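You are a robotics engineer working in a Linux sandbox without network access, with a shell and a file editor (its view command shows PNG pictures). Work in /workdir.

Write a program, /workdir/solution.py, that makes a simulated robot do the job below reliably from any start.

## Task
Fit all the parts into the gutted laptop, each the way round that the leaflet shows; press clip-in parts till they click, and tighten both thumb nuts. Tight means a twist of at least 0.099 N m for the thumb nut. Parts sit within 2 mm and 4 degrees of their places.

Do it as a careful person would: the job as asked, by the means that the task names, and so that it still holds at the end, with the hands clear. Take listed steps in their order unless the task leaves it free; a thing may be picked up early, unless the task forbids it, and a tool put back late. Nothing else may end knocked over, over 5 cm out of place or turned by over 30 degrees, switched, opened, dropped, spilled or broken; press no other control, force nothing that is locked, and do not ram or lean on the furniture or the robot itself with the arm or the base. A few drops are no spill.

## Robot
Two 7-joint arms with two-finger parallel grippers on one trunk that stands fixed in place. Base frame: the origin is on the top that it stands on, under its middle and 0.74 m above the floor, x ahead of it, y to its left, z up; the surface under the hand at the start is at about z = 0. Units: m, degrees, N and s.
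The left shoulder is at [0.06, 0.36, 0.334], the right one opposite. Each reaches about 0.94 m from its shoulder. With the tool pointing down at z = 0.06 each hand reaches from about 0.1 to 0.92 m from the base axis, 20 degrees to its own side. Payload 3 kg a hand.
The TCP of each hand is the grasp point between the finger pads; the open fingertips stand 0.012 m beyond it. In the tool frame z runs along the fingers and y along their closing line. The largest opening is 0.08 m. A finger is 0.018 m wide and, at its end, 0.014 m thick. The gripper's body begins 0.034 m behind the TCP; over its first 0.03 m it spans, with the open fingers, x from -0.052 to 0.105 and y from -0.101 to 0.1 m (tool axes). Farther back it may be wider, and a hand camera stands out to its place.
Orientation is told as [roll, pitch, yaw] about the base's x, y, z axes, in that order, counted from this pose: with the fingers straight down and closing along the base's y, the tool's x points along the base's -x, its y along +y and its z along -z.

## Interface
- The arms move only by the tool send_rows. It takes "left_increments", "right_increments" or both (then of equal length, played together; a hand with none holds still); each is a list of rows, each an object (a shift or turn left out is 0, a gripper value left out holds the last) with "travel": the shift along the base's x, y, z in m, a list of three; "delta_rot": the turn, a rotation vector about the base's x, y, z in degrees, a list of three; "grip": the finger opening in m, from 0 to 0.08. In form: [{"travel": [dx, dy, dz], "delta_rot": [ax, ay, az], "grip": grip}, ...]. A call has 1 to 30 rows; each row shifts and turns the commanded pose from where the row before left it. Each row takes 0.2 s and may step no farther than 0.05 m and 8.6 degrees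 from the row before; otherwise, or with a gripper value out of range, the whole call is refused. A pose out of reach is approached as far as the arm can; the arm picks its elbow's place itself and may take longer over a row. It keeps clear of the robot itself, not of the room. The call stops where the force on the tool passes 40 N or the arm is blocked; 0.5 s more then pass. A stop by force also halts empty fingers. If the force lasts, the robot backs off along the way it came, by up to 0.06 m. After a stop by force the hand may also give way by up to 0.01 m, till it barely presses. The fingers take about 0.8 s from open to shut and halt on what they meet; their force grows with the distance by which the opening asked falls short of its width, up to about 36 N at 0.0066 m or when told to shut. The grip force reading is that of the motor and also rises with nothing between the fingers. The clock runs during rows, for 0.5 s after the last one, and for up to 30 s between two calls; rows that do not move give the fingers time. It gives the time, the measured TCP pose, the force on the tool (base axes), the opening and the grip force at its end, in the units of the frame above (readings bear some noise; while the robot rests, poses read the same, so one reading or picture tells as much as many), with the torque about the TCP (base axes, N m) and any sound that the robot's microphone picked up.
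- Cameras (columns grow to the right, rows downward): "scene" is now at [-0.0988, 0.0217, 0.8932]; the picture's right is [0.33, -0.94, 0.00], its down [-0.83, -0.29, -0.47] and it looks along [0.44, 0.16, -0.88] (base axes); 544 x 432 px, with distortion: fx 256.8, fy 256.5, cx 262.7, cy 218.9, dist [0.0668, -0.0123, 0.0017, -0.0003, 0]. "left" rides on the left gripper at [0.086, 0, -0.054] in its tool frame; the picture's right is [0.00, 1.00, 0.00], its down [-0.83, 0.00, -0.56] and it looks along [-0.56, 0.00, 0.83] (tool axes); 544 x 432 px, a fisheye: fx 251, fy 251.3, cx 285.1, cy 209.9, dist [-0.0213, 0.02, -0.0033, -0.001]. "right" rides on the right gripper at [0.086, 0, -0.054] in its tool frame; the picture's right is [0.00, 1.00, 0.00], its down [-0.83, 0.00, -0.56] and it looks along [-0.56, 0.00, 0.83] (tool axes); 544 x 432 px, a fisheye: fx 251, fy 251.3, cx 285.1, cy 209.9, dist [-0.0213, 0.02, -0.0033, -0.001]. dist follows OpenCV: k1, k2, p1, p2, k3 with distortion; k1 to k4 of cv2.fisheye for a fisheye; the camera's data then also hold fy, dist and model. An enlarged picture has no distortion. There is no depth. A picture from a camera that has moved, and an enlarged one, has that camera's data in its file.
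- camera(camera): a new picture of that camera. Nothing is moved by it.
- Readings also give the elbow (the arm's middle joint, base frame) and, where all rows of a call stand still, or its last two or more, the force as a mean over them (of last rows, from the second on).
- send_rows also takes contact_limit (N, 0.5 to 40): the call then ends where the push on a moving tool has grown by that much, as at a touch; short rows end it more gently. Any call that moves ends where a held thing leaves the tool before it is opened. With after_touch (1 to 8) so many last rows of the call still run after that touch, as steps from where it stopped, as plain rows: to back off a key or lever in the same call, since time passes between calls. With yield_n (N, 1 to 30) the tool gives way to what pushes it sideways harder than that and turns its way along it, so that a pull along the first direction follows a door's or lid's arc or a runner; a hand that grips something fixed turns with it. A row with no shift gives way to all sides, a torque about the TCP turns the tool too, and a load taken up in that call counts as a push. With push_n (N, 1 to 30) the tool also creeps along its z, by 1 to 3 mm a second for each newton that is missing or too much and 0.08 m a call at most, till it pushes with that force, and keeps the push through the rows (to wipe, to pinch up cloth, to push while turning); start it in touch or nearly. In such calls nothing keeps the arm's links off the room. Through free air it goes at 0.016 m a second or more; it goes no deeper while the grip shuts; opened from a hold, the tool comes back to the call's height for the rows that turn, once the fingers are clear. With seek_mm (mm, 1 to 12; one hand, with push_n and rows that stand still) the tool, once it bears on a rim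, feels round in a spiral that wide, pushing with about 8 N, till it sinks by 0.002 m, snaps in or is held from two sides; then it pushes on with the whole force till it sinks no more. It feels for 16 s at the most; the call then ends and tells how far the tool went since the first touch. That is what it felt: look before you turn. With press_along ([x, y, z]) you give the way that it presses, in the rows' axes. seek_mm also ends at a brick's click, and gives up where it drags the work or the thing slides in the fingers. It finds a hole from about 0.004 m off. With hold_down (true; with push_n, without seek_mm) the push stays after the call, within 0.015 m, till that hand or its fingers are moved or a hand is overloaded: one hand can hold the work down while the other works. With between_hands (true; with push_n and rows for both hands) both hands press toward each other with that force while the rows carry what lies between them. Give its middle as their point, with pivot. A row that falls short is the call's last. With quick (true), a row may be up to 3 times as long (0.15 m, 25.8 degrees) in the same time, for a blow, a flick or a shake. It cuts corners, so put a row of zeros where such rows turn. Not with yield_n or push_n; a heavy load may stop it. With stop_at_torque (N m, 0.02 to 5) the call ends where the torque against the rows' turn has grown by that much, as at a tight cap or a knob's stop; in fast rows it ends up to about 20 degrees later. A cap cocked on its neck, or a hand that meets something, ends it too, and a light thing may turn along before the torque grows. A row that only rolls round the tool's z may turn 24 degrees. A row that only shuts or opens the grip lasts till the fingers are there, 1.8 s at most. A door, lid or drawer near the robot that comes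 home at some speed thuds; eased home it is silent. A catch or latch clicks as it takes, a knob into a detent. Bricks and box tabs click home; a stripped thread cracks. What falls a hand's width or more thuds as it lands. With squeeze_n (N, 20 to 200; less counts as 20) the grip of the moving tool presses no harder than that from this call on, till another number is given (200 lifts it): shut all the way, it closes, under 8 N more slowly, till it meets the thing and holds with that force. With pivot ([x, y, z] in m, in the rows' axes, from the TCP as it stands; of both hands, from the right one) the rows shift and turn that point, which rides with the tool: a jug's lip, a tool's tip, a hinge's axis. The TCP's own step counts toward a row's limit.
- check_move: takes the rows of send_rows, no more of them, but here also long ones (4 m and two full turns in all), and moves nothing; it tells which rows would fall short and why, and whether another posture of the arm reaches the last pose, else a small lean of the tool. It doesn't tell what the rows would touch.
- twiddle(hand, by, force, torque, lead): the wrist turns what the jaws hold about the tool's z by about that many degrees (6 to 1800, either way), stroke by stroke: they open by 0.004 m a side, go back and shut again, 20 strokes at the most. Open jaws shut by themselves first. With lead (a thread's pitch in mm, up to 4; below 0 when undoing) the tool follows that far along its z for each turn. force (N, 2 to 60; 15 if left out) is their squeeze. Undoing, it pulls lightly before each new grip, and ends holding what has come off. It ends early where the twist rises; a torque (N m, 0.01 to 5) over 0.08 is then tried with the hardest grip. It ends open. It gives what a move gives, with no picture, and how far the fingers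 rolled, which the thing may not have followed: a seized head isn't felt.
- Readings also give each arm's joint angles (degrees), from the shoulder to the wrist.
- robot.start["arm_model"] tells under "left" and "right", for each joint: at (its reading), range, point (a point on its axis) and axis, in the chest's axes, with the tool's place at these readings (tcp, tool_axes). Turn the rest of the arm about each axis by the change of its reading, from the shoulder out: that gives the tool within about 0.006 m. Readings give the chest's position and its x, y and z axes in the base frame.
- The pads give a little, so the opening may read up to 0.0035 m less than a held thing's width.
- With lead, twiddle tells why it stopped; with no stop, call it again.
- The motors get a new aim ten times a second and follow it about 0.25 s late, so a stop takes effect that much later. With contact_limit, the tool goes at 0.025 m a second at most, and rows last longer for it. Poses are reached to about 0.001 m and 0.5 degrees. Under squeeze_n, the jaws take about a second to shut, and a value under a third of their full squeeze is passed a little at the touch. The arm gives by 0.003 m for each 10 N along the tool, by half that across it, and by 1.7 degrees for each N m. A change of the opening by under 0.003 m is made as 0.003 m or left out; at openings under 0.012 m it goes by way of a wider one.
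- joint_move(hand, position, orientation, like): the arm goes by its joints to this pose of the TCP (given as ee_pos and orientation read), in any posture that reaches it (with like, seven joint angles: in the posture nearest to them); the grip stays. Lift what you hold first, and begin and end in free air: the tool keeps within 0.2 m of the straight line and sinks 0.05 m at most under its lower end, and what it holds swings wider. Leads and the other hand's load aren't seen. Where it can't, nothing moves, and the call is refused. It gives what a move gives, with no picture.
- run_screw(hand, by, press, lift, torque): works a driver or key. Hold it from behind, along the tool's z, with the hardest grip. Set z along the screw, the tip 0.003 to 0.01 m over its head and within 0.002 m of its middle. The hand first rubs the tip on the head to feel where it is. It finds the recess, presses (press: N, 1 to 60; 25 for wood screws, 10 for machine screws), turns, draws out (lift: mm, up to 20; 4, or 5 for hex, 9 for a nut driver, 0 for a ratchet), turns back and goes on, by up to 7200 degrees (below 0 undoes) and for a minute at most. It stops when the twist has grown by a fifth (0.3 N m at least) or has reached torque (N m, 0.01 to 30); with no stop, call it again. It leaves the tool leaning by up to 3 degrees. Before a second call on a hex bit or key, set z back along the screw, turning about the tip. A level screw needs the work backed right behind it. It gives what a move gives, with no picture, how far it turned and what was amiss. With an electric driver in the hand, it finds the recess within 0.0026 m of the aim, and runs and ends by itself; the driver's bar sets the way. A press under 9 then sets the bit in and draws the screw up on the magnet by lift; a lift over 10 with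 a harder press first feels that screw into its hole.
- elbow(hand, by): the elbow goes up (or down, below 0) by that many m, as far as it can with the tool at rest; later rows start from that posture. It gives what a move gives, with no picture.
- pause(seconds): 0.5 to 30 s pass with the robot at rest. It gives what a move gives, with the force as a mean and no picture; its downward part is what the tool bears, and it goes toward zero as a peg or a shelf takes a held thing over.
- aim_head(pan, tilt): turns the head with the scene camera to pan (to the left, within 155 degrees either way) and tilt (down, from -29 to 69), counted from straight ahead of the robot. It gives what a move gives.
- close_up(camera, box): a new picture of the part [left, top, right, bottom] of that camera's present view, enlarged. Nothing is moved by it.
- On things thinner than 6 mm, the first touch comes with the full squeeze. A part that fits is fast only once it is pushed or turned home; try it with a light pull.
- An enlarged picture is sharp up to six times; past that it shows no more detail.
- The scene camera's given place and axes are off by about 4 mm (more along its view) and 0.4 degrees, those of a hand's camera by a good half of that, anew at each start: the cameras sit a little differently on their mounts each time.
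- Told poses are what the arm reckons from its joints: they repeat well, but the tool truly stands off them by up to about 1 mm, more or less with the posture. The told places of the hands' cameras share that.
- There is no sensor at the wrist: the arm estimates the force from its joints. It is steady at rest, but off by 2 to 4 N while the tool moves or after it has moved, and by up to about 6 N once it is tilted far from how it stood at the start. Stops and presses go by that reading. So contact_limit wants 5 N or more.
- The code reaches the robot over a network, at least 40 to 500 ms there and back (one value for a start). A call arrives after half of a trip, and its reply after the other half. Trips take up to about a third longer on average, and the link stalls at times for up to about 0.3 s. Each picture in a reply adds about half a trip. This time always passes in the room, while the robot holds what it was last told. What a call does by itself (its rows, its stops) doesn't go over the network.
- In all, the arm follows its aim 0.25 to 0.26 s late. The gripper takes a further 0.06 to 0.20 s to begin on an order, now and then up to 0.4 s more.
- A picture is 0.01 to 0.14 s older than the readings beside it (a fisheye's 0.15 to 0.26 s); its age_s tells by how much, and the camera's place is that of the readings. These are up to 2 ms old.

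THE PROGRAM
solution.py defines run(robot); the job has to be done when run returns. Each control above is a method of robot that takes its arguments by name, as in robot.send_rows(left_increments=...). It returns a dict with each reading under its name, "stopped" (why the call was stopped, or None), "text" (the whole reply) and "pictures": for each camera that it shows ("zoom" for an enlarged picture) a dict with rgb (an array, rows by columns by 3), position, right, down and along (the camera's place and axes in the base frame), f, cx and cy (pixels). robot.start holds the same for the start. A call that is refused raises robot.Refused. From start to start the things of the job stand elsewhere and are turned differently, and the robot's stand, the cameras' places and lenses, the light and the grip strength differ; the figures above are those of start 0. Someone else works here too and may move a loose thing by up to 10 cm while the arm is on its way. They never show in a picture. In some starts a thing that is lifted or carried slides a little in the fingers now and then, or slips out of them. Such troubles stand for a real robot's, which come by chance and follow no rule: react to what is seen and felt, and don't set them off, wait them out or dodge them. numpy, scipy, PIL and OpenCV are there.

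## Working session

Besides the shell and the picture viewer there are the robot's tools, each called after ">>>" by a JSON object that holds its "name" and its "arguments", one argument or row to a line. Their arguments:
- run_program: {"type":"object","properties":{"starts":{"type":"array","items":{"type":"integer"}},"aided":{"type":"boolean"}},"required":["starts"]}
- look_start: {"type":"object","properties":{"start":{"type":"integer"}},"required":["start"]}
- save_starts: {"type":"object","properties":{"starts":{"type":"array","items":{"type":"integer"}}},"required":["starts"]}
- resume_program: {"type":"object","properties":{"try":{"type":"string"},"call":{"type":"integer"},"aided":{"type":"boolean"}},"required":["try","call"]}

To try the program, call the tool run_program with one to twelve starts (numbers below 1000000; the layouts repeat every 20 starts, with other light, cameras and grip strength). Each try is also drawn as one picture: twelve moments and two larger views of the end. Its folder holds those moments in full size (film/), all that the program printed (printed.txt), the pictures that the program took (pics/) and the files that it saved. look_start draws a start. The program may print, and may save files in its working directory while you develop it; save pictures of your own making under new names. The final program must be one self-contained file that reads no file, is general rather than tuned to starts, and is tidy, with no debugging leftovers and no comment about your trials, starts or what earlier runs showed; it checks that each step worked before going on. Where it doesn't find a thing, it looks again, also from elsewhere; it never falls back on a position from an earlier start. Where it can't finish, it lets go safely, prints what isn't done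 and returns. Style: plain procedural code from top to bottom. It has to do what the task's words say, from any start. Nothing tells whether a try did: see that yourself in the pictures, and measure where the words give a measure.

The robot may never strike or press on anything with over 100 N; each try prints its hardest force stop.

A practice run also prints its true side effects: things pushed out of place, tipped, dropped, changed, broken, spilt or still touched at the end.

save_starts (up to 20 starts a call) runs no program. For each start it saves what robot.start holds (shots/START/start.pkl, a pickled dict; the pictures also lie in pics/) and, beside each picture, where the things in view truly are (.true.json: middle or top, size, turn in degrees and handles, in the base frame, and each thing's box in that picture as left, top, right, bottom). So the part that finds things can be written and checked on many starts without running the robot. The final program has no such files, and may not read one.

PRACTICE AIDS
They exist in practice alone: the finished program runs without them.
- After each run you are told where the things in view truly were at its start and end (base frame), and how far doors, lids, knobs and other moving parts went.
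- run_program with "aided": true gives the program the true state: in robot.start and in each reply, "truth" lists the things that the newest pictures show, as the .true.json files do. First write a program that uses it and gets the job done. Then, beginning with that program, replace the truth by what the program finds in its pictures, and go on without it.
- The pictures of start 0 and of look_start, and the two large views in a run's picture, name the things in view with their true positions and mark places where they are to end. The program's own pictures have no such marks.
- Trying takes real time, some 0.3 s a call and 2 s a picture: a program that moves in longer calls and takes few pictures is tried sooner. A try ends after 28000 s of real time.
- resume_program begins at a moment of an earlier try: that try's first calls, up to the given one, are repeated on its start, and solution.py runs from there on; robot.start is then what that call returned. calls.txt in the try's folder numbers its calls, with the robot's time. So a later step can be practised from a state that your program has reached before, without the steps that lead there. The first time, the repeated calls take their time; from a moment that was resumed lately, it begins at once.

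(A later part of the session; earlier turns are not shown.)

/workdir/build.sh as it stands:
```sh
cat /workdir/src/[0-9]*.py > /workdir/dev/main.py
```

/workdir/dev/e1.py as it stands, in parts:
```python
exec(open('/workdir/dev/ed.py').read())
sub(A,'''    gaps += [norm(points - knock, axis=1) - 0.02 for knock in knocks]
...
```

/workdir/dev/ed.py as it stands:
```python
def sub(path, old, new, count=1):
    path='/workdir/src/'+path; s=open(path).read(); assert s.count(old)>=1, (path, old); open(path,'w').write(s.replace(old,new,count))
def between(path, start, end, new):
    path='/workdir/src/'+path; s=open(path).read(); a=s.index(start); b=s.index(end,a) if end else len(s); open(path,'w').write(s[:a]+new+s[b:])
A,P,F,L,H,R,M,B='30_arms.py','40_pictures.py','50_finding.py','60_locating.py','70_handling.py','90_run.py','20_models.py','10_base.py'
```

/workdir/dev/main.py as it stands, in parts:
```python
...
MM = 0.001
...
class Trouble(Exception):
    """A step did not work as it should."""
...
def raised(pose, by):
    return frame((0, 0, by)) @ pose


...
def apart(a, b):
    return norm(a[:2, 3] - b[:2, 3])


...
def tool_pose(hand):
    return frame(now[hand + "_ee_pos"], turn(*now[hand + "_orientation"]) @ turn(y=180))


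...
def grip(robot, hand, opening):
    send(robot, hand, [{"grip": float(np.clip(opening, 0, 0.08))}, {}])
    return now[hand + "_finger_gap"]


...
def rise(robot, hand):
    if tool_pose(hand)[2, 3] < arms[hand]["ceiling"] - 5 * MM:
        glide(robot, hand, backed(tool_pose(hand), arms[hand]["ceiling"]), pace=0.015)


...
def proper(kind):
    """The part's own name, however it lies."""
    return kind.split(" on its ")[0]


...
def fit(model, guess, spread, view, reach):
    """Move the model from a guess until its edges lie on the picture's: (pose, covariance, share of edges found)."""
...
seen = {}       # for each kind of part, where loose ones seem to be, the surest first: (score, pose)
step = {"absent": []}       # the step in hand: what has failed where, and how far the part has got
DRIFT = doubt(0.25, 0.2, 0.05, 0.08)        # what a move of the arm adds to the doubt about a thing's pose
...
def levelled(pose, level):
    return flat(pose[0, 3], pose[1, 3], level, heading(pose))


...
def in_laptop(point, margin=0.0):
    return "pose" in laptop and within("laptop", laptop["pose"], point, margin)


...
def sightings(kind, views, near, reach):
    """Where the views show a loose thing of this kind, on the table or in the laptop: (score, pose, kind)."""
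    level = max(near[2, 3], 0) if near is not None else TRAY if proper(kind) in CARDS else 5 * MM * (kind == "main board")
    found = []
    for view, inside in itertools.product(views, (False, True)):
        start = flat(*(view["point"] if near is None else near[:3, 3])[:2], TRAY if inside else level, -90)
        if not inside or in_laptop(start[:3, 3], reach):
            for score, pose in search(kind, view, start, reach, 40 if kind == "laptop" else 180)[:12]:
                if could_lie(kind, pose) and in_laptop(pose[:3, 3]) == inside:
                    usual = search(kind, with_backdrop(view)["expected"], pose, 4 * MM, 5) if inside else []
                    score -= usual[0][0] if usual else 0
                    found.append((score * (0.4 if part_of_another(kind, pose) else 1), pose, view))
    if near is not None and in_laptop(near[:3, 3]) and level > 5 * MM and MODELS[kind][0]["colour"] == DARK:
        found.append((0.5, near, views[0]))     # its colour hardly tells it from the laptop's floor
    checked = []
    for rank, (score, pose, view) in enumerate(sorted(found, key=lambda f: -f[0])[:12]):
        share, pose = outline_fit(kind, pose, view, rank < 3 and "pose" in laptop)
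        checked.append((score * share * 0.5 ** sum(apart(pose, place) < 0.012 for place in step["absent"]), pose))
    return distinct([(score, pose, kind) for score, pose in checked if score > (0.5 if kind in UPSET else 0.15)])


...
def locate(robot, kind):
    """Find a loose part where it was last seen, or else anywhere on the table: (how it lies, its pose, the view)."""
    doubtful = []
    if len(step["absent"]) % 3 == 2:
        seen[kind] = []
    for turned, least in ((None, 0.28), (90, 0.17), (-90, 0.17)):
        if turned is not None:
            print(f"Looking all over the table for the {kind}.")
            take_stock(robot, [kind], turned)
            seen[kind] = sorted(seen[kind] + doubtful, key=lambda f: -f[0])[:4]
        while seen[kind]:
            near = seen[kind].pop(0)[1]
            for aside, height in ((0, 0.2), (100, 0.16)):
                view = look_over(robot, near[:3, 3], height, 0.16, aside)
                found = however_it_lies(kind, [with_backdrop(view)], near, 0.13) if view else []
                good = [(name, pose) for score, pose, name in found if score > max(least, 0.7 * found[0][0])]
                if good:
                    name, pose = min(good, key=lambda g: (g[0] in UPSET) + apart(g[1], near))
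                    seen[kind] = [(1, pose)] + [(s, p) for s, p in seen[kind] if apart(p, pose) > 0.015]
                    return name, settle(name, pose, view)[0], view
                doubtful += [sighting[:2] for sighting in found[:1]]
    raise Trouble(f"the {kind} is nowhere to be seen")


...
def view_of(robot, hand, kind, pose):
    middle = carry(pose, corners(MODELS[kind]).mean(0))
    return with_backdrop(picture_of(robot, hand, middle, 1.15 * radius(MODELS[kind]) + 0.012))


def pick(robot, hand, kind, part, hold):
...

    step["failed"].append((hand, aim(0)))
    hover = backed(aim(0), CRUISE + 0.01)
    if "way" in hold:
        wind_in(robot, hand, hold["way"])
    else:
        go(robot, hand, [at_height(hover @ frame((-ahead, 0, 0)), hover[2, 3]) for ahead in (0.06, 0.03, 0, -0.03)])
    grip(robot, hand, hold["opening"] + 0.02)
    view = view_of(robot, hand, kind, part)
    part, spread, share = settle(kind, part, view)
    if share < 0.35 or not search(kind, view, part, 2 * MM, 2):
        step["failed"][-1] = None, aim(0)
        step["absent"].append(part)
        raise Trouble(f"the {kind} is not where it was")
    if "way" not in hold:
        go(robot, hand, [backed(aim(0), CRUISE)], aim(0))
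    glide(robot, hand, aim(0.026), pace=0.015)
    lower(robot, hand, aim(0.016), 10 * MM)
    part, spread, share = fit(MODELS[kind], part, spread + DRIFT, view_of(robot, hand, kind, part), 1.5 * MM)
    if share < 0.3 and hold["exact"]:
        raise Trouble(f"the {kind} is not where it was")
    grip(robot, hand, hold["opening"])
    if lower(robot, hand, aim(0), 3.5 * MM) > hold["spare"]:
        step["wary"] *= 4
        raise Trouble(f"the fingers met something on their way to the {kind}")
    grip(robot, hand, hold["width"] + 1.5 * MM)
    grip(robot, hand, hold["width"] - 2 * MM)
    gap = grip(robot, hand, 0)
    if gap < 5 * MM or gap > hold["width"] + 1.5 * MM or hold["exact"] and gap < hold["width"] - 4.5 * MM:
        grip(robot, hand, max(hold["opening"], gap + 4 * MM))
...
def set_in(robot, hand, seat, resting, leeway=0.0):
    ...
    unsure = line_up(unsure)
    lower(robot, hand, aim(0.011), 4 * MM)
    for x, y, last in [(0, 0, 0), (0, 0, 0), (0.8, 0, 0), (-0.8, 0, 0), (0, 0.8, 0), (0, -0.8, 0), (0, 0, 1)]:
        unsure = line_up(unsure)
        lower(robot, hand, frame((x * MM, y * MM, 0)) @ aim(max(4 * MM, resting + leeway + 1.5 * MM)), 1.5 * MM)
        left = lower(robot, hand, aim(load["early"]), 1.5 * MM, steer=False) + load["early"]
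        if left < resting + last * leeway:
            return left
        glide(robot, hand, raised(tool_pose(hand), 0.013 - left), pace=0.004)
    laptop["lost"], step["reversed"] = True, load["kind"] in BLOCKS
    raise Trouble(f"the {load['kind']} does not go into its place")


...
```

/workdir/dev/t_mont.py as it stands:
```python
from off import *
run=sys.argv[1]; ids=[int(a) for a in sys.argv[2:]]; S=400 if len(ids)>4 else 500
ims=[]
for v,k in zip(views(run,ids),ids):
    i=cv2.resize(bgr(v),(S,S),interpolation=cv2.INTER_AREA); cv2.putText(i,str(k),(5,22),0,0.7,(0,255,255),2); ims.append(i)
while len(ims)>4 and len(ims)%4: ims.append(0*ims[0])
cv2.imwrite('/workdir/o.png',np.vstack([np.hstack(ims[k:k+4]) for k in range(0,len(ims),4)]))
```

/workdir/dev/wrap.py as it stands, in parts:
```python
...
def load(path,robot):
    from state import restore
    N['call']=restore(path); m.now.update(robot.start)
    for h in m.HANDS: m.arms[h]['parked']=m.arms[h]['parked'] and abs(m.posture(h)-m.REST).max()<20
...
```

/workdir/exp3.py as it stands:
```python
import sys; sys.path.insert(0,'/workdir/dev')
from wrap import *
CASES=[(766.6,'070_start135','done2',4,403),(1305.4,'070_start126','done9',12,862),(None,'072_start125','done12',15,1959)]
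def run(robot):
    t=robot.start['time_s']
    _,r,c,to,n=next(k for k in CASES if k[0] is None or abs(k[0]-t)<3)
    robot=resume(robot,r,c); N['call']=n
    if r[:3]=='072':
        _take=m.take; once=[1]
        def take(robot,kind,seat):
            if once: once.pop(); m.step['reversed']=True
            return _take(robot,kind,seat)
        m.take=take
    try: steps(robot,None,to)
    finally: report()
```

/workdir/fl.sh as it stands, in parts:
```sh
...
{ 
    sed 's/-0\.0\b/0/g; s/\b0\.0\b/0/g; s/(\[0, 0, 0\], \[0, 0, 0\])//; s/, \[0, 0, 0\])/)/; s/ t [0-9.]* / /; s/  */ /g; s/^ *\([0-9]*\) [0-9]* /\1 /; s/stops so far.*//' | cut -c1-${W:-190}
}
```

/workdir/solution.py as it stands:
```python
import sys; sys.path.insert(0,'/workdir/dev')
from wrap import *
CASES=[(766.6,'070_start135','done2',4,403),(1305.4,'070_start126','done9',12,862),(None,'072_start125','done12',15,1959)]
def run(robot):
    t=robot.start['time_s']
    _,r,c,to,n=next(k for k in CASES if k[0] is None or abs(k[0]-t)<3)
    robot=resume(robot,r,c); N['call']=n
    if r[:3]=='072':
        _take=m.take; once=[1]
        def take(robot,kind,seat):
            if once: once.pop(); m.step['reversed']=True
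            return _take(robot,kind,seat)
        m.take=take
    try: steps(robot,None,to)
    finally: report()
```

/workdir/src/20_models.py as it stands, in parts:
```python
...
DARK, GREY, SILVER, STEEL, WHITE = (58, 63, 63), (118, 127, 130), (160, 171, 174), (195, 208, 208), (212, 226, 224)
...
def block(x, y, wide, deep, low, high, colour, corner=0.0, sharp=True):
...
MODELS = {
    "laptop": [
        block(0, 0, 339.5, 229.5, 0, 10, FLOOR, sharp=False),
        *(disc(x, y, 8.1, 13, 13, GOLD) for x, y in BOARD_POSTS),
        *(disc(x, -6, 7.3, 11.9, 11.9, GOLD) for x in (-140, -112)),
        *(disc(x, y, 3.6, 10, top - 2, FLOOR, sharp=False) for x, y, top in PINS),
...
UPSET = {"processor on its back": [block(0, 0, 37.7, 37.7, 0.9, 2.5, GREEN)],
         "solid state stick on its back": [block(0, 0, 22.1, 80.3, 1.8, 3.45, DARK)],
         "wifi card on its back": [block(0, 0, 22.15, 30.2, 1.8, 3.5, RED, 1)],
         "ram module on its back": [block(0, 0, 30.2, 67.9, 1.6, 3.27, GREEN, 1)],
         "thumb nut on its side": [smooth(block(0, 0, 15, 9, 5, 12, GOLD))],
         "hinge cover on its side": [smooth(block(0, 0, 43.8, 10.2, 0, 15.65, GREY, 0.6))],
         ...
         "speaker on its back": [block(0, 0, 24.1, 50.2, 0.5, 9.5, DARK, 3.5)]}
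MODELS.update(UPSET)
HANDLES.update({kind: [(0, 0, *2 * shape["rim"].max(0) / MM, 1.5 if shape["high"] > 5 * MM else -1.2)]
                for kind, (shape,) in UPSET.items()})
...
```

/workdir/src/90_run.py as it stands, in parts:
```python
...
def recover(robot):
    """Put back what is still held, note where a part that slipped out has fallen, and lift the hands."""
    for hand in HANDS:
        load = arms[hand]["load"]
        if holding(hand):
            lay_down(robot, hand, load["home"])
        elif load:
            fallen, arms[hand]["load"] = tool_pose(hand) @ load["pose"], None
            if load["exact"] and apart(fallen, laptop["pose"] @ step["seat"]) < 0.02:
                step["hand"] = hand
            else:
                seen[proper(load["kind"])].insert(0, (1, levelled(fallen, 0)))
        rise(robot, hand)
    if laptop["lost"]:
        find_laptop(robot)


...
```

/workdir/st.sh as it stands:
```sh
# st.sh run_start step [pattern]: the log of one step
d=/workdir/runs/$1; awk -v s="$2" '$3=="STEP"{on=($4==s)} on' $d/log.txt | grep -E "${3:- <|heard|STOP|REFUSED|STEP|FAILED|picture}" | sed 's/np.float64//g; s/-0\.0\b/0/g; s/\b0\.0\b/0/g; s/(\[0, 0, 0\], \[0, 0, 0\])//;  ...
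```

```bash
cd /workdir && W=170 sh st.sh 075_start125 13 ' <(locate|roll_over|set_in|press|screw|clear_place|inspect|pick|lay)|heard|STOP|STEP|SAY|FORCED' | awk '$1>=2423' | head -60
```

```text
2423 <locate ('hinge cover', '(388.67 25.42 -0.65 | 0.04 0.01 178.64)')
2447 <pick (-0.36 -0.48 -0.91 | -0.11 0.11 0.15)
2469 <set_in TROUBLE the right hand fell short of its aim
2469 SAY Trouble: the right hand fell short of its aim.
2482 <lay_down 
2485 <locate ('hinge cover', '(387.80 27.66 -0.13 | -0.05 0.01 179.36)')
2504 <pick (0.26 0.17 -0.20 | -0.08 -0.14 -0.17)
2526 <set_in TROUBLE the right hand fell short of its aim
2526 SAY Trouble: the right hand fell short of its aim.
2539 <lay_down 
2542 <locate ('hinge cover', '(387.81 25.64 -0.08 | -0.05 0.01 179.28)')
2561 <pick (0.01 0.03 -0.73 | -0.15 0.12 0.16)
2622 <set_in TROUBLE the right hand fell short of its aim
2622 SAY Trouble: the right hand fell short of its aim.
2636 <lay_down 
2639 <locate ('hinge cover', '(387.63 28.50 -0.11 | -0.04 0.01 -179.96)')
2658 <pick (-0.59 -0.12 -0.93 | -0.03 0.27 0.09)
2685 <set_in TROUBLE the hinge cover has slid too far in the fingers
2685 SAY Trouble: the hinge cover has slid too far in the fingers.
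2699 <lay_down 
2702 <locate ('hinge cover', '(387.65 25.58 -0.10 | -0.05 0.01 -179.66)')
2727 <pick (-0.81 0.09 -0.17 | -0.18 -0.01 0.03)
2762 <set_in TROUBLE the hinge cover has slid too far in the fingers
2762 SAY Trouble: the hinge cover has slid too far in the fingers.
2775 <lay_down 
```

```bash
cd /workdir && awk '$1>=2447 && $1<=2469' runs/075_start125/log.txt | grep -v "best_of" | sed 's/stops so far.*//; s/np.float64//g; s/0\.0\b/0/g' | cut -c1-200; python dev/t_mont.py 075_start125 $(awk '$1>=2450 && $1<=2469 && $3=="picture" {print $4}' runs/075_start125/log.txt | tail -4)
```

```text
2447  1072 picture 72 right [0.388 0.027 0.058] 0.038542867825258925
2447  1072 <pick 10.8s (-0.36 -0.48 -0.91 | -0.11 0.11 0.15)
2447  1072 CHECKPOINT picked13 call 2447
2448  1074 join r  2.0 t 3848.3 (473.8 261.5 70) [-0.1, -0.2, -178.7] F [-1.3, -1.7, 0.6] gap 0.0431 gf 28.3  
2449  1074 picture 73 right [0.467 0.262 0.058] 0.038542867825258925
2450  1075 picture 74 right [0.495 0.262 0.01 ] 0.12
2450  1075    fit measure_laptop v 74 (360.16 316.62 0.01 | -0.02 0.05 -88.28) d (-0.60 -0.10 0.08 | -0.02 0.05 0.23) ±(0.14 0.24 0.17 | 0.09 0.09 0.12) share 0.64
2451  1076 send r  ([0, 1.1, -12.7], [-0.1, -0.1, 0.4]) t 3850.1 (473.7 262.7 56.9) [-0.1, -0.2, -178.2] F [0.3, -0.3, 1.6] gap 0.0431 gf 28.5  
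2452  1076 send r  ([0, 0, -4.0], [-0, 0, 0]) t 3851.8 (473.7 262.7 53.3) [-0.1, -0.2, -178.2] F [1.1, -1.5, 1.7] gap 0.0431 gf 28.6  
2453  1077 send r  ([0, 0, -4.0], [-0, 0, 0]) t 3853.6 (473.9 262.3 49.1) [-0.1, -0.2, -178.2] F [0.7, -0.9, 1.9] gap 0.0431 gf 28.5  
2454  1077 picture 75 right [0.467 0.263 0.037] 0.038542867825258925
2455  1078 picture 76 right [0.495 0.263 0.01 ] 0.12
2455  1078    fit measure_laptop v 76 (359.92 316.79 0.25 | 0.00 0.07 -88.27) d (-0.17 -0.23 0.24 | 0.02 0.03 0.01) ±(0.12 0.23 0.14 | 0.08 0.07 0.10) share 0.72
2456  1079 send r  ([-0.3, 0.3, -4.0], [-0, 0, 0]) t 3856.1 (473.3 263.1 46.0) [-0.1, -0.2, -178.2] F [1.1, -1.2, 3.4] gap 0.0431 gf 28.3  
2457  1081 send r  ([0.2, -0.3, -4.0], [-0, 0, 0]) t 3857.9 (473.5 263.2 46.0) [-0.2, -0.2, -178.2] F [-0.6, -2.3, 11.2] gap 0.0431 gf 28.1  
2458  1082 send r  ([0, 0, 4.4], [0, 0, 0]) t 3858.9 (473.5 262.7 46.0) [-0.2, -0.2, -178.2] F [0.5, -0.3, 5.0] gap 0.0431 gf 28.1  
2459  1083 picture 77 right [0.467 0.263 0.034] 0.038542867825258925
2460  1084 picture 78 right [0.495 0.264 0.01 ] 0.12
2460  1084    fit measure_laptop v 78 (359.84 316.68 0.40 | 0.01 0.10 -88.28) d (0.10 -0.08 0.15 | 0.00 0.02 -0.01) ±(0.13 0.23 0.13 | 0.07 0.07 0.10) share 0.71
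2461  1085 send r  ([0, -0.1, -1.5], [0, -0, 0]) t 3860.8 (473.4 262.7 46.0) [-0.2, -0.1, -178.2] F [0.3, 0, 6.3] gap 0.0431 gf 28.2  
2462  1087 send r  ([0.2, -0.1, -1.5], [-0, -0, -0]) t 3862.0 (473.6 262.9 46.0) [-0.2, 0, -178.2] F [1.1, -0.2, 8.4] gap 0.0431 gf 28.8  
2463  1088 send r  ([0, 0, 2.5], [0, 0, 0]) t 3863.0 (473.4 262.2 46.0) [-0.1, -0.1, -178.2] F [1.1, -1.9, 3.2] gap 0.0431 gf 28.1  
2464  1089 send r  ([0, 0, -1.5], [0, -0, 0]) t 3864.3 (473.5 262.4 46.0) [-0.1, -0.2, -178.2] F [0.2, -2.9, 6.9] gap 0.0431 gf 28.4  
2465  1090 send r  ([0, 0, -1.5], [-0, 0, 0]) t 3865.5 (473.7 262.6 46.0) [-0.1, -0.2, -178.2] F [0, -3.3, 8.5] gap 0.0431 gf 28.2  
2466  1091 send r  ([0, 0, 2.5], [0, 0, 0]) t 3866.5 (473.5 262.4 46.0) [-0.1, -0.2, -178.2] F [-1.8, -1.4, 6.0] gap 0.0431 gf 28.3  
2467  1093 send r  ([0, 0, -5.5], [-0, 0, 0]) t 3867.8 (473.6 262.7 46.0) [-0.2, -0.1, -178.2] F [-1.8, -1.9, 13.7] gap 0.0431 gf 28.2  
2468  1094 send r  ([-0.1, -0.3, -5.5], [-0.1, 0.1, 0]) t 3869.0 (474.4 263.1 45.9) [-0.2, -0.1, -178.2] F [-4.4, -6.6, 24.1] gap 0.0431 gf 28.3  
2469  1096 send r  ([-0.9, -0.7, -5.4], [-0.1, 0.1, 0]) t 3870.2 (474.7 263.5 45.8) [-0.3, 0.1, -178.2] F [-3.2, -7.1, 31.6] gap 0.0431 gf 28.6  
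2469  1096 <set_in TROUBLE the right hand fell short of its aim
2469  1096 <fit_part TROUBLE the right hand fell short of its aim
2469  1096 SAY Trouble: the right hand fell short of its aim.
```

View /workdir/o.png

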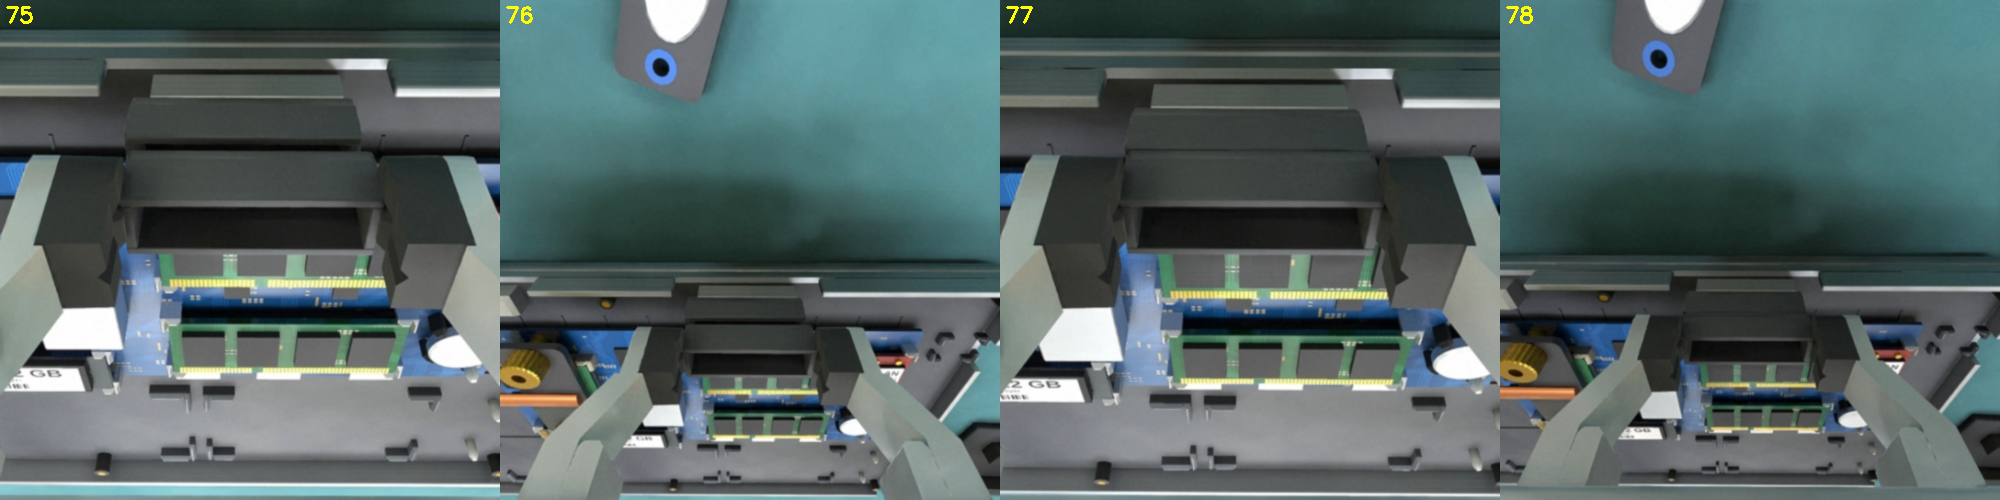

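```bash
cd /workdir && cat > /tmp/e5.py <<'EOF'
exec(open('/workdir/dev/ed.py').read())
sub(H,'raised(tool_pose(hand), 0.013 - left)','raised(tool_pose(hand), max(3 * MM, 0.013 - left))')
sub(H,'''    part, spread, share = fit(MODELS[kind], part, spread + DRIFT, view_of(robot, hand, kind, part), 1.5 * MM)
    if share < 0.3 and hold["exact"]:
        raise Trouble(f"the {kind} is not where it was")
''','''    view = view_of(robot, hand, kind, part)
    part, spread, share = fit(MODELS[kind], part, spread + DRIFT, view, 1.5 * MM)
    if share < 0.3 and hold["exact"]:
        raise Trouble(f"the {kind} is not where it was")
    if kind == "hinge cover" and hold["exact"] and fit(HOLLOW, part, DRIFT, dict(view, contrary=1), 0.5 * MM)[2] > 0.8:
        step["reversed"] = True
        raise Trouble("the hinge cover lies on its back")
''')
sub(M,'''MODELS.update(UPSET)
''','''HOLLOW = [block(0, 0, 40.2, 12.2, 10.2, 10.2, DARK)]    # what shows of a hinge cover only when it is on its back
MODELS.update(UPSET)
''')
sub(L,'''                good = [(name, pose) for score, pose, name in found if score > max(least, 0.7 * found[0][0])]
''','''                good = [(name, pose) for score, pose, name in found if score > least and (
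                    score > 0.7 * found[0][0] or in_laptop(pose[:3, 3]) and apart(pose, near) < 0.015)]
''')
sub(L,'MODELS[kind][0]["colour"] == DARK:','MODELS[kind][0]["colour"] in (DARK, GREY):')
EOF
python /tmp/e5.py && sh build.sh && grep -E "CHECKPOINT done12" runs/070_start125/log.txt; grep -E "^(403|404) " runs/070_start135/calls.txt;  grep -E "^(862|863) " runs/070_start126/calls.txt; python - <<'EOF'
s=open('/workdir/exp3.py').read()
s=s.replace("(None,'072_start125','done12',15,1959)","(None,'070_start125','done12',15,0)").replace("if k[0] is None or abs(k[0]-t)<3)","if k[0] is None and t>1500 or k[0] and abs(k[0]-t)<30)").replace("r[:3]=='072'","c=='done12'")
open('/workdir/exp3.py','w').write(s)
EOF
cp exp3.py solution.py; sed -n '1,3p' runs/074_start126/log.txt | cut -c1-120
```

```text
1081   971 CHECKPOINT done12 call 1081
403 766.6 s send_rows
404 768.2 s joint_move
862 1305.4 s send_rows
863 1307.1 s send_rows
1959   314 STEP 13 hinge cover
1960   315 send l  ([39.1, -0.3, 37.8], [-0.0, -0.0, 0.0]) t 1299.8 (480.6 -31.8 70.6) [0.2, 46.0, -0.2] F [0.5, -0.7, 1
1961   316 join l  2.0 t 1301.4 (481.6 -31.5 150.3) [0.2, 46.0, -0.2] F [1.8, 0.4, 1.6] gap 0.0146 gf 38.3  
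```

>>> {"name": "resume_program", "arguments": {
  "try": "070_start135",
  "call": 403
}}

```text
start 135: the program ran to its end; ended at 1462 s after 343 calls; force stops 1, the hardest at 40 N; side effects: none; picture: runs/076_start135/film.png
truly, at the start (base frame, m): gutted laptop middle [0.282, 0.206, 0.009], turned -91.0 degrees; heat sink middle [0.331, 0.481, 0.009], turned -95.0 degrees; port board middle [0.303, -0.131, 0.005], turned -106.0 degrees; laptop speaker middle [0.463, -0.188, 0.005], turned -49.0 degrees; laptop speaker middle [0.337, -0.037, 0.005], turned 159.0 degrees; processor middle [0.147, -0.118, 0.015], turned -92.0 degrees; ram module middle [0.144, -0.044, 0.016], turned -92.0 degrees; ram module middle [0.206, -0.045, 0.016], turned -92.0 degrees; solid state stick middle [0.205, -0.143, 0.016], turned -92.0 degrees; wifi card middle [0.146, -0.178, 0.016], turned -92.0 degrees; coin cell middle [0.199, -0.215, 0.016], turned -92.0 degrees; thumb nut middle [0.512, -0.096, 0.005], turned -5.0 degrees; charging jack middle [-0.062, 0.09, 0.006], turned 42.0 degrees; hinge cover middle [0.403, -0.151, 0.005], turned 105.0 degrees; hinge cover middle [0.29, -0.267, 0.005], turned -138.0 degrees; slim hard disk middle [0.428, -0.063, 0.004], turned -100.0 degrees
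truly, at the end (base frame, m): gutted laptop middle [0.282, 0.202, 0.009], turned -91.0 degrees; main board middle [0.316, 0.168, 0.024], turned -92.0 degrees; heat sink middle [0.331, 0.481, 0.009], turned -95.0 degrees; cooling fan middle [0.378, 0.694, 0.005], turned 7.0 degrees; port board middle [0.303, -0.131, 0.005], turned -106.0 degrees; laptop speaker middle [0.463, -0.188, 0.005], turned -49.0 degrees; laptop speaker middle [0.337, -0.037, 0.005], turned 159.0 degrees; processor middle [0.334, 0.236, 0.023], turned -92.0 degrees; ram module middle [0.144, -0.044, 0.016], turned -92.0 degrees; ram module middle [0.206, -0.045, 0.016], turned -92.0 degrees; solid state stick middle [0.278, 0.226, 0.021], turned -92.0 degrees; wifi card middle [0.341, 0.079, 0.024], turned -91.0 degrees; coin cell middle [0.199, -0.215, 0.016], turned -92.0 degrees; thumb nut middle [0.009, 0.175, 0.005], turned 88.0 degrees; charging jack middle [-0.062, 0.09, 0.006], turned 42.0 degrees; hinge cover middle [0.403, -0.151, 0.005], turned 105.0 degrees
3 Looking all over table for wifi card. x4; 3 wifi card is nowhere to be seen.; 3 Part of table is not seen: left arm was stopped: stopped (le; 3 right arm was stopped: stopped (right hand): held thing left
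```

>>> {"name": "resume_program", "arguments": {
  "try": "070_start125",
  "call": 1081
}}

```text
start 125: the program ran to its end; ended at 2326 s after 360 calls; force stops 0; side effects: none; picture: runs/077_start125/film.png
truly, at the start (base frame, m): gutted laptop middle [0.359, 0.304, 0.009], turned -89.0 degrees; main board middle [0.268, 0.786, 0.009], turned -8.0 degrees; heat sink middle [0.411, 0.62, 0.009], turned -107.0 degrees; cooling fan middle [0.449, 0.771, 0.005], turned 24.0 degrees; port board middle [0.503, -0.081, 0.005], turned 82.0 degrees; laptop speaker middle [0.569, 0.282, 0.005], turned -108.0 degrees; laptop speaker middle [0.459, -0.183, 0.005], turned 147.0 degrees; processor middle [0.251, -0.015, 0.015], turned -93.0 degrees; ram module middle [0.25, 0.06, 0.016], turned -93.0 degrees; ram module middle [0.312, 0.056, 0.016], turned -93.0 degrees; solid state stick middle [0.308, -0.042, 0.016], turned -93.0 degrees; wifi card middle [0.248, -0.074, 0.016], turned -93.0 degrees; coin cell middle [0.299, -0.114, 0.016], turned -93.0 degrees; thumb nut middle [0.171, 0.015, 0.005], turned -130.0 degrees; charging jack middle [0.273, -0.175, 0.006], turned 55.0 degrees; hinge cover middle [0.089, 0.133, 0.005], turned -48.0 degrees
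truly, at the end (base frame, m): gutted laptop middle [0.358, 0.302, 0.009], turned -89.0 degrees; main board middle [0.393, 0.271, 0.022], turned -89.0 degrees; heat sink middle [0.414, 0.39, 0.019], turned -89.0 degrees; cooling fan middle [0.41, 0.426, 0.015], turned -89.0 degrees; port board middle [0.35, 0.44, 0.017], turned -89.0 degrees; laptop speaker middle [0.569, 0.282, 0.005], turned -108.0 degrees; laptop speaker middle [0.459, -0.183, 0.005], turned 147.0 degrees; processor middle [0.408, 0.339, 0.019], turned -89.0 degrees; ram module middle [0.369, 0.233, 0.021], turned -89.0 degrees; ram module middle [0.419, 0.234, 0.02], turned -89.0 degrees; solid state stick middle [0.352, 0.327, 0.02], turned -89.0 degrees; wifi card middle [0.422, 0.183, 0.02], turned -89.0 degrees; coin cell middle [0.372, 0.182, 0.02], turned -96.0 degrees; charging jack middle [0.432, 0.145, 0.016], turned -89.0 degrees; hinge cover middle [0.464, 0.247, 0.015], turned 91.0 degrees; hinge cover middle [0.463, 0.36, 0.017], turned -90.0 degrees
13 hinge cover lies on its back.
```

```bash
cd /workdir && W=190 sh st.sh 076_start135 3 ' <(locate|roll_over|set_in|press|screw|clear_place|inspect|pick|lay|find_lap)|heard|STOP|STEP|SAY|FORCED|picture.* 0.16' | head -60
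```

```text
403 STEP 3 wifi card
407 picture 0 left [ 0.145 -0.177 0.013] 0.16
409 picture 1 left [ 0.145 -0.177 0.013] 0.16
412 picture 2 left [0.276 0.708 0. ] 0.16
414 picture 3 left [0.276 0.708 0. ] 0.16
414 SAY Looking all over the table for the wifi card.
448 SAY Looking all over the table for the wifi card.
486 picture 28 right [ 0.284 -0.272 0.013] 0.16
488 picture 29 right [ 0.284 -0.272 0.013] 0.16
488 <locate TROUBLE the wifi card is nowhere to be seen
488 SAY Trouble: the wifi card is nowhere to be seen.
488 SAY Looking all over the table for the wifi card.
500 join l 12.0 (285.0 351.3 369.2) [0.5, -0.2, 83.5] F [0.4, 0.9, 1.3] gap 0 gf 24.2 STOP stopped (left hand): the held thing left the tool; the commanded pose is now the measured one heard
500 SAY Part of the table is not seen: the left arm was stopped: stopped (left hand): the held thing left the tool; the commanded pose is now the measured one
522 picture 41 right [ 0.281 -0.274 0.014] 0.16
524 picture 42 right [ 0.281 -0.274 0.014] 0.16
524 SAY Looking all over the table for the wifi card.
564 picture 55 right [0.312 0.287 0.017] 0.16
564 <locate ('wifi card on its back', '(311.70 284.55 8.59 | -4.64 -1.10 8.07)')
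593 <pick (0.56 -0.98 1.25 | 0.12 0.05 -0.41)
601 send r ([0.8, 0.7, -2.5], [0, 0, -0.2]) (367.6 -180.2 59.2) [0, 79.9, -45.3] F [-4.6, -1.6, 2.4] gap 0.0016 gf 0 STOP stopped in row 4 (right hand): the held thing left the tool; the com
604 <roll_over wifi card on its back
611 picture 60 right [ 0.36 -0.172 -0. ] 0.16
611 <locate ('wifi card', '(366.69 -180.28 -0.09 | -0.00 -0.01 45.13)')
633 <pick (-0.33 -0.07 0.68 | 0.34 -0.05 0.09)
634 join r 85.0 (376.2 -31.1 70.4) [0.2, 0.3, 82.7] F [-2.5, -0.1, 0.7] gap 0 gf 24.3 STOP stopped (right hand): the held thing left the tool; the commanded pose is now the measured one stop
634 <set_in TROUBLE the right arm was stopped: stopped (right hand): the held thing left the tool; the commanded pose is now the measured one
634 SAY Trouble: the right arm was stopped: stopped (right hand): the held thing left the tool; the commanded pose is now the measured one.
636 picture 64 right [ 0.376 -0.031 0. ] 0.16
636 <locate ('wifi card', '(376.94 -29.75 -0.08 | -0.01 0.00 173.27)')
638 <clear_place (360.00 -200.00 -0.20 | 0.00 0.00 0.00)
660 <pick (-0.33 0.17 1.12 | 0.03 0.00 -0.10)
673 <lay_down 
676 picture 68 right [ 0.36 -0.2 -0. ] 0.16
676 <locate ('wifi card', '(360.15 -200.10 -0.09 | 0.00 -0.01 0.12)')
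690 send r ([-0.2, -0.3, -0.9]) (359.6 -199.7 12.3) [0.1, 0, 90.1] F [-1.5, 0.1, 2.1] gap 0.0336 gf 0.1 STOP stopped in row 3 (right hand): the force on the tool passed its limit at 40 N (th
698 <pick (0.20 -0.10 0.86 | -0.67 0.03 -0.00)
720 <set_in 1.3
727 <inspect (-0.32 -0.40 3.60 | 2.68 0.01 0.08)
738 send r ([0, 0, -2.0]) (341.6 78.3 34.3) [0.3, 0.2, 58.2] F [-3.8, -2.8, 7.1] gap 0 gf 24.8 heard: snap / 
742 <press True
```

```bash
cd /workdir && cat > /tmp/e6.py <<'EOF'
exec(open('/workdir/dev/ed.py').read())
sub(R,'''                seen[proper(load["kind"])].insert(0, (1, levelled(fallen, 0)))
        rise(robot, hand)
''','''                seen[proper(load["kind"])].insert(0, (1, levelled(fallen, 0)))
            rise(robot, hand)
            grip(robot, hand, 0.04)     # a card may still hang between the fingers by its faces
        rise(robot, hand)
''')
EOF
python /tmp/e6.py && sh build.sh; cat runs/067_start107/printed.txt | cut -c1-150 | uniq -c | head -20; cat dev/t_pics.py; ls runs/067_start107/pics | tail -3
```

```text
      1 Trouble: the port board has slid too far in the fingers.
      1 Trouble: the left arm was stopped: stopped (left hand): the held thing left the tool; the commanded pose is now the measured one.
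      1 Looking all over the table for the hinge cover.
      2 Trouble: the hinge cover is not where it was.
      1 Looking all over the table for the hinge cover.
      3 Trouble: the hinge cover is not where it was.
      1 Trouble: the fingers did not close on the hinge cover.
      2 Trouble: the hinge cover is not where it was.
      1 Looking all over the table for the hinge cover.
      1 Trouble: the fingers did not close on the hinge cover.
      1 Looking all over the table for the hinge cover.
      1 Trouble: the fingers did not close on the hinge cover.
      1 Not done: the hinge cover.
      1 Not done: the charging jack.
      1 Not done: the hard disk.
      1 Not done: the battery.
      2 Not done: the speaker.
import sys,glob,os,cv2,numpy as np
run=sys.argv[1]; d='/workdir/runs/%s/pics/'%run
ids=[int(x) for x in sys.argv[2:]]
fs=sorted(glob.glob(d+'*.png'),key=lambda f:int(os.path.basename(f).split('_')[0]))
if len(ids)==2 and ids[1]-ids[0]>1: fs=[f for f in fs if ids[0]<=int(os.path.basename(f).split('_')[0])<=ids[1]]
else: fs=[f for f in fs if int(os.path.basename(f).split('_')[0]) in ids]
n=len(fs); c=2 if n<=4 else 3 if n<=9 else 4 if n<=16 else 6; W=1500//c; H=int(W*0.8)
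o=np.zeros((H*((n+c-1)//c),W*c,3),np.uint8)
for k,f in enumerate(fs):
    im=cv2.imread(f); s=min(W/im.shape[1],H/im.shape[0]); im=cv2.resize(im,None,fx=s,fy=s,interpolation=cv2.INTER_AREA)[:H,:W]
    cv2.putText(im,os.path.basename(f)[:-4],(4,16),0,0.55,(0,255,255),2)
    o[k//c*H:k//c*H+im.shape[0],k%c*W:k%c*W+im.shape[1]]=im
cv2.imwrite('/workdir/o.png',o); print(n)
986_zoom.png
998_zoom.json
998_zoom.png
```

```bash
cd /workdir && ls runs/067_start107/pics/*.png | sed 's/.*\///; s/_.*//' | sort -n | tail -130 | tr '\n' ' '; python dev/t_pics.py 067_start107 $(ls runs/067_start107/pics/*.png | sed 's/.*\///; s/_.*//' | sort -n | tail -4 | tr '\n' ' ')
```

```text
946 979 982 986 998 1000 1001 1005 1006 1011 1012 1033 1034 1038 1041 1045 1059 1063 1064 1069 1070 1074 1075 1097 1098 1100 1105 1112 1126 1129 1132 1136 1149 1151 1152 1157 1158 1163 1164 1175 1176 1196 1198 1202 1207 1232 1234 1236 1239 1246 1248 1253 1255 1257 1260 1263 1266 1269 1272 1277 1280 1283 1286 1291 1294 1296 1299 1306 1308 1310 1313 1316 1319 1322 1325 1329 1332 1335 1338 1342 1345 1349 1351 1353 1361 1369 1371 1374 1378 1382 1384 1389 1394 1411 1413 1420 1424 1430 1432 1437 1446 1448 1450 1453 1456 1459 1462 1465 1469 1472 1475 1478 1483 1486 1492 1508 1510 1512 1515 1518 1521 1524 1527 1531 1534 1537 1540 1545 1548 1553 4
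```

View /workdir/o.png

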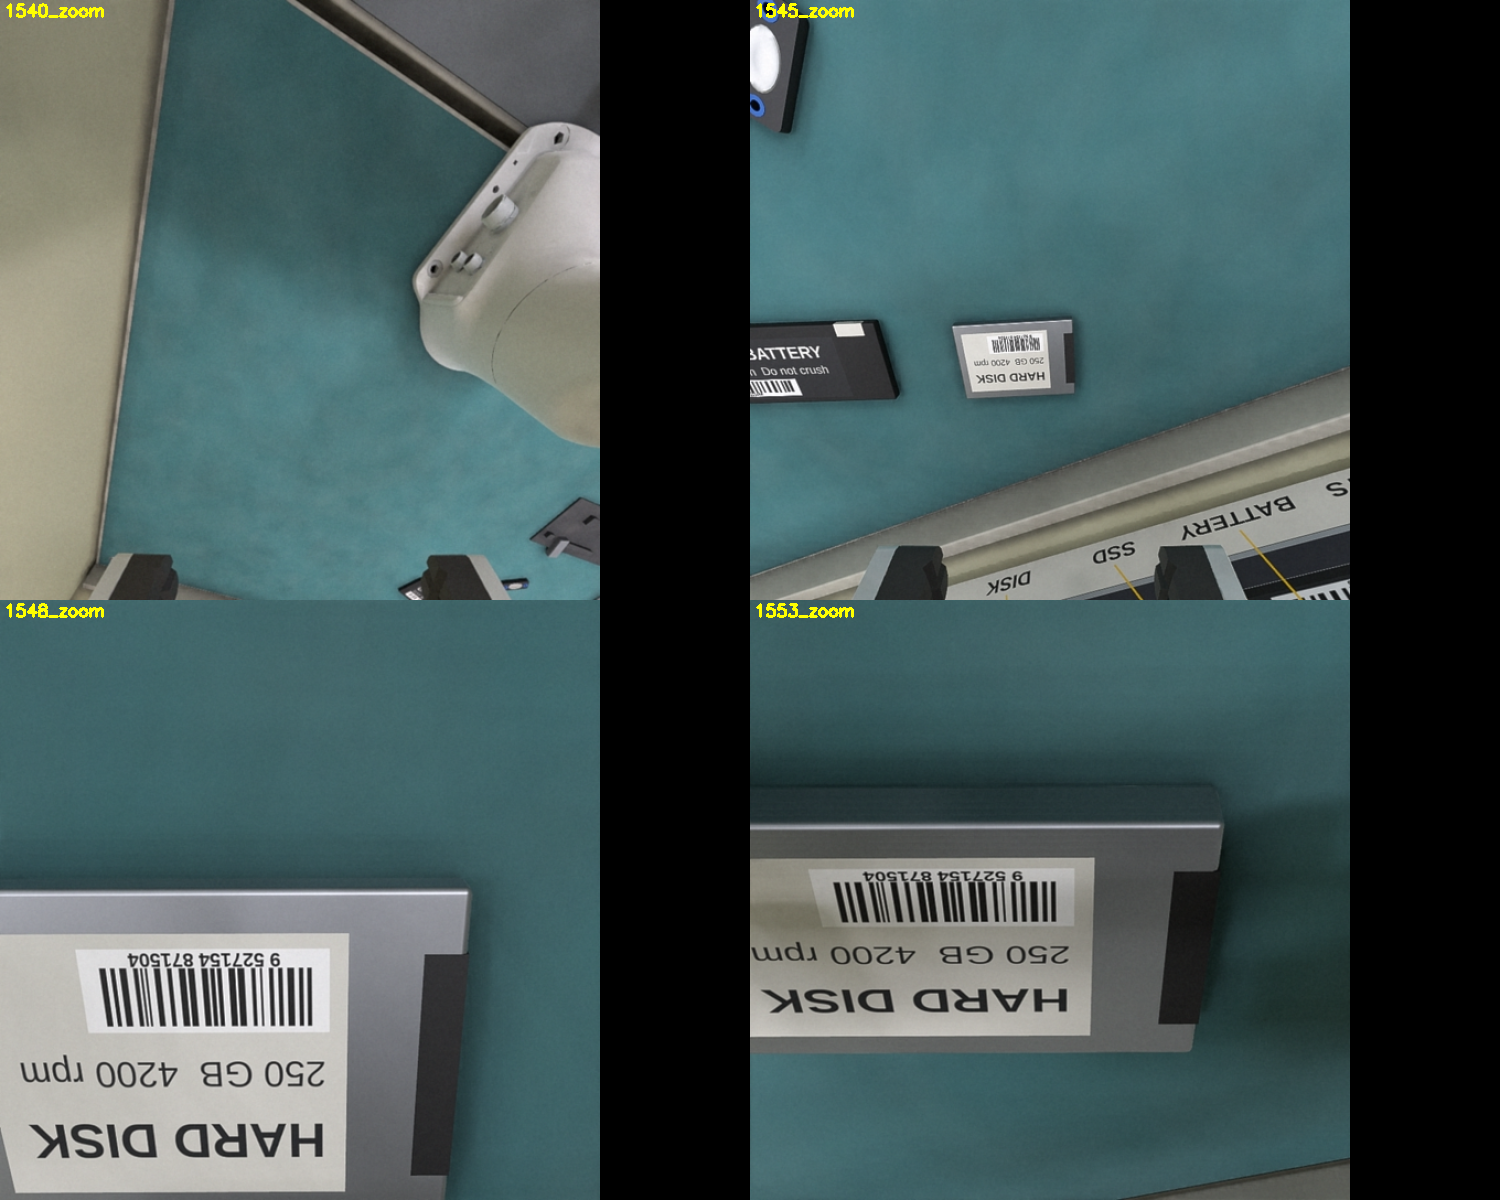

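```bash
cd /workdir && python dev/t_pics.py 067_start107 1232 1234 1236 1239 1246 1248 1253 1255 1257
```

```text
9
```

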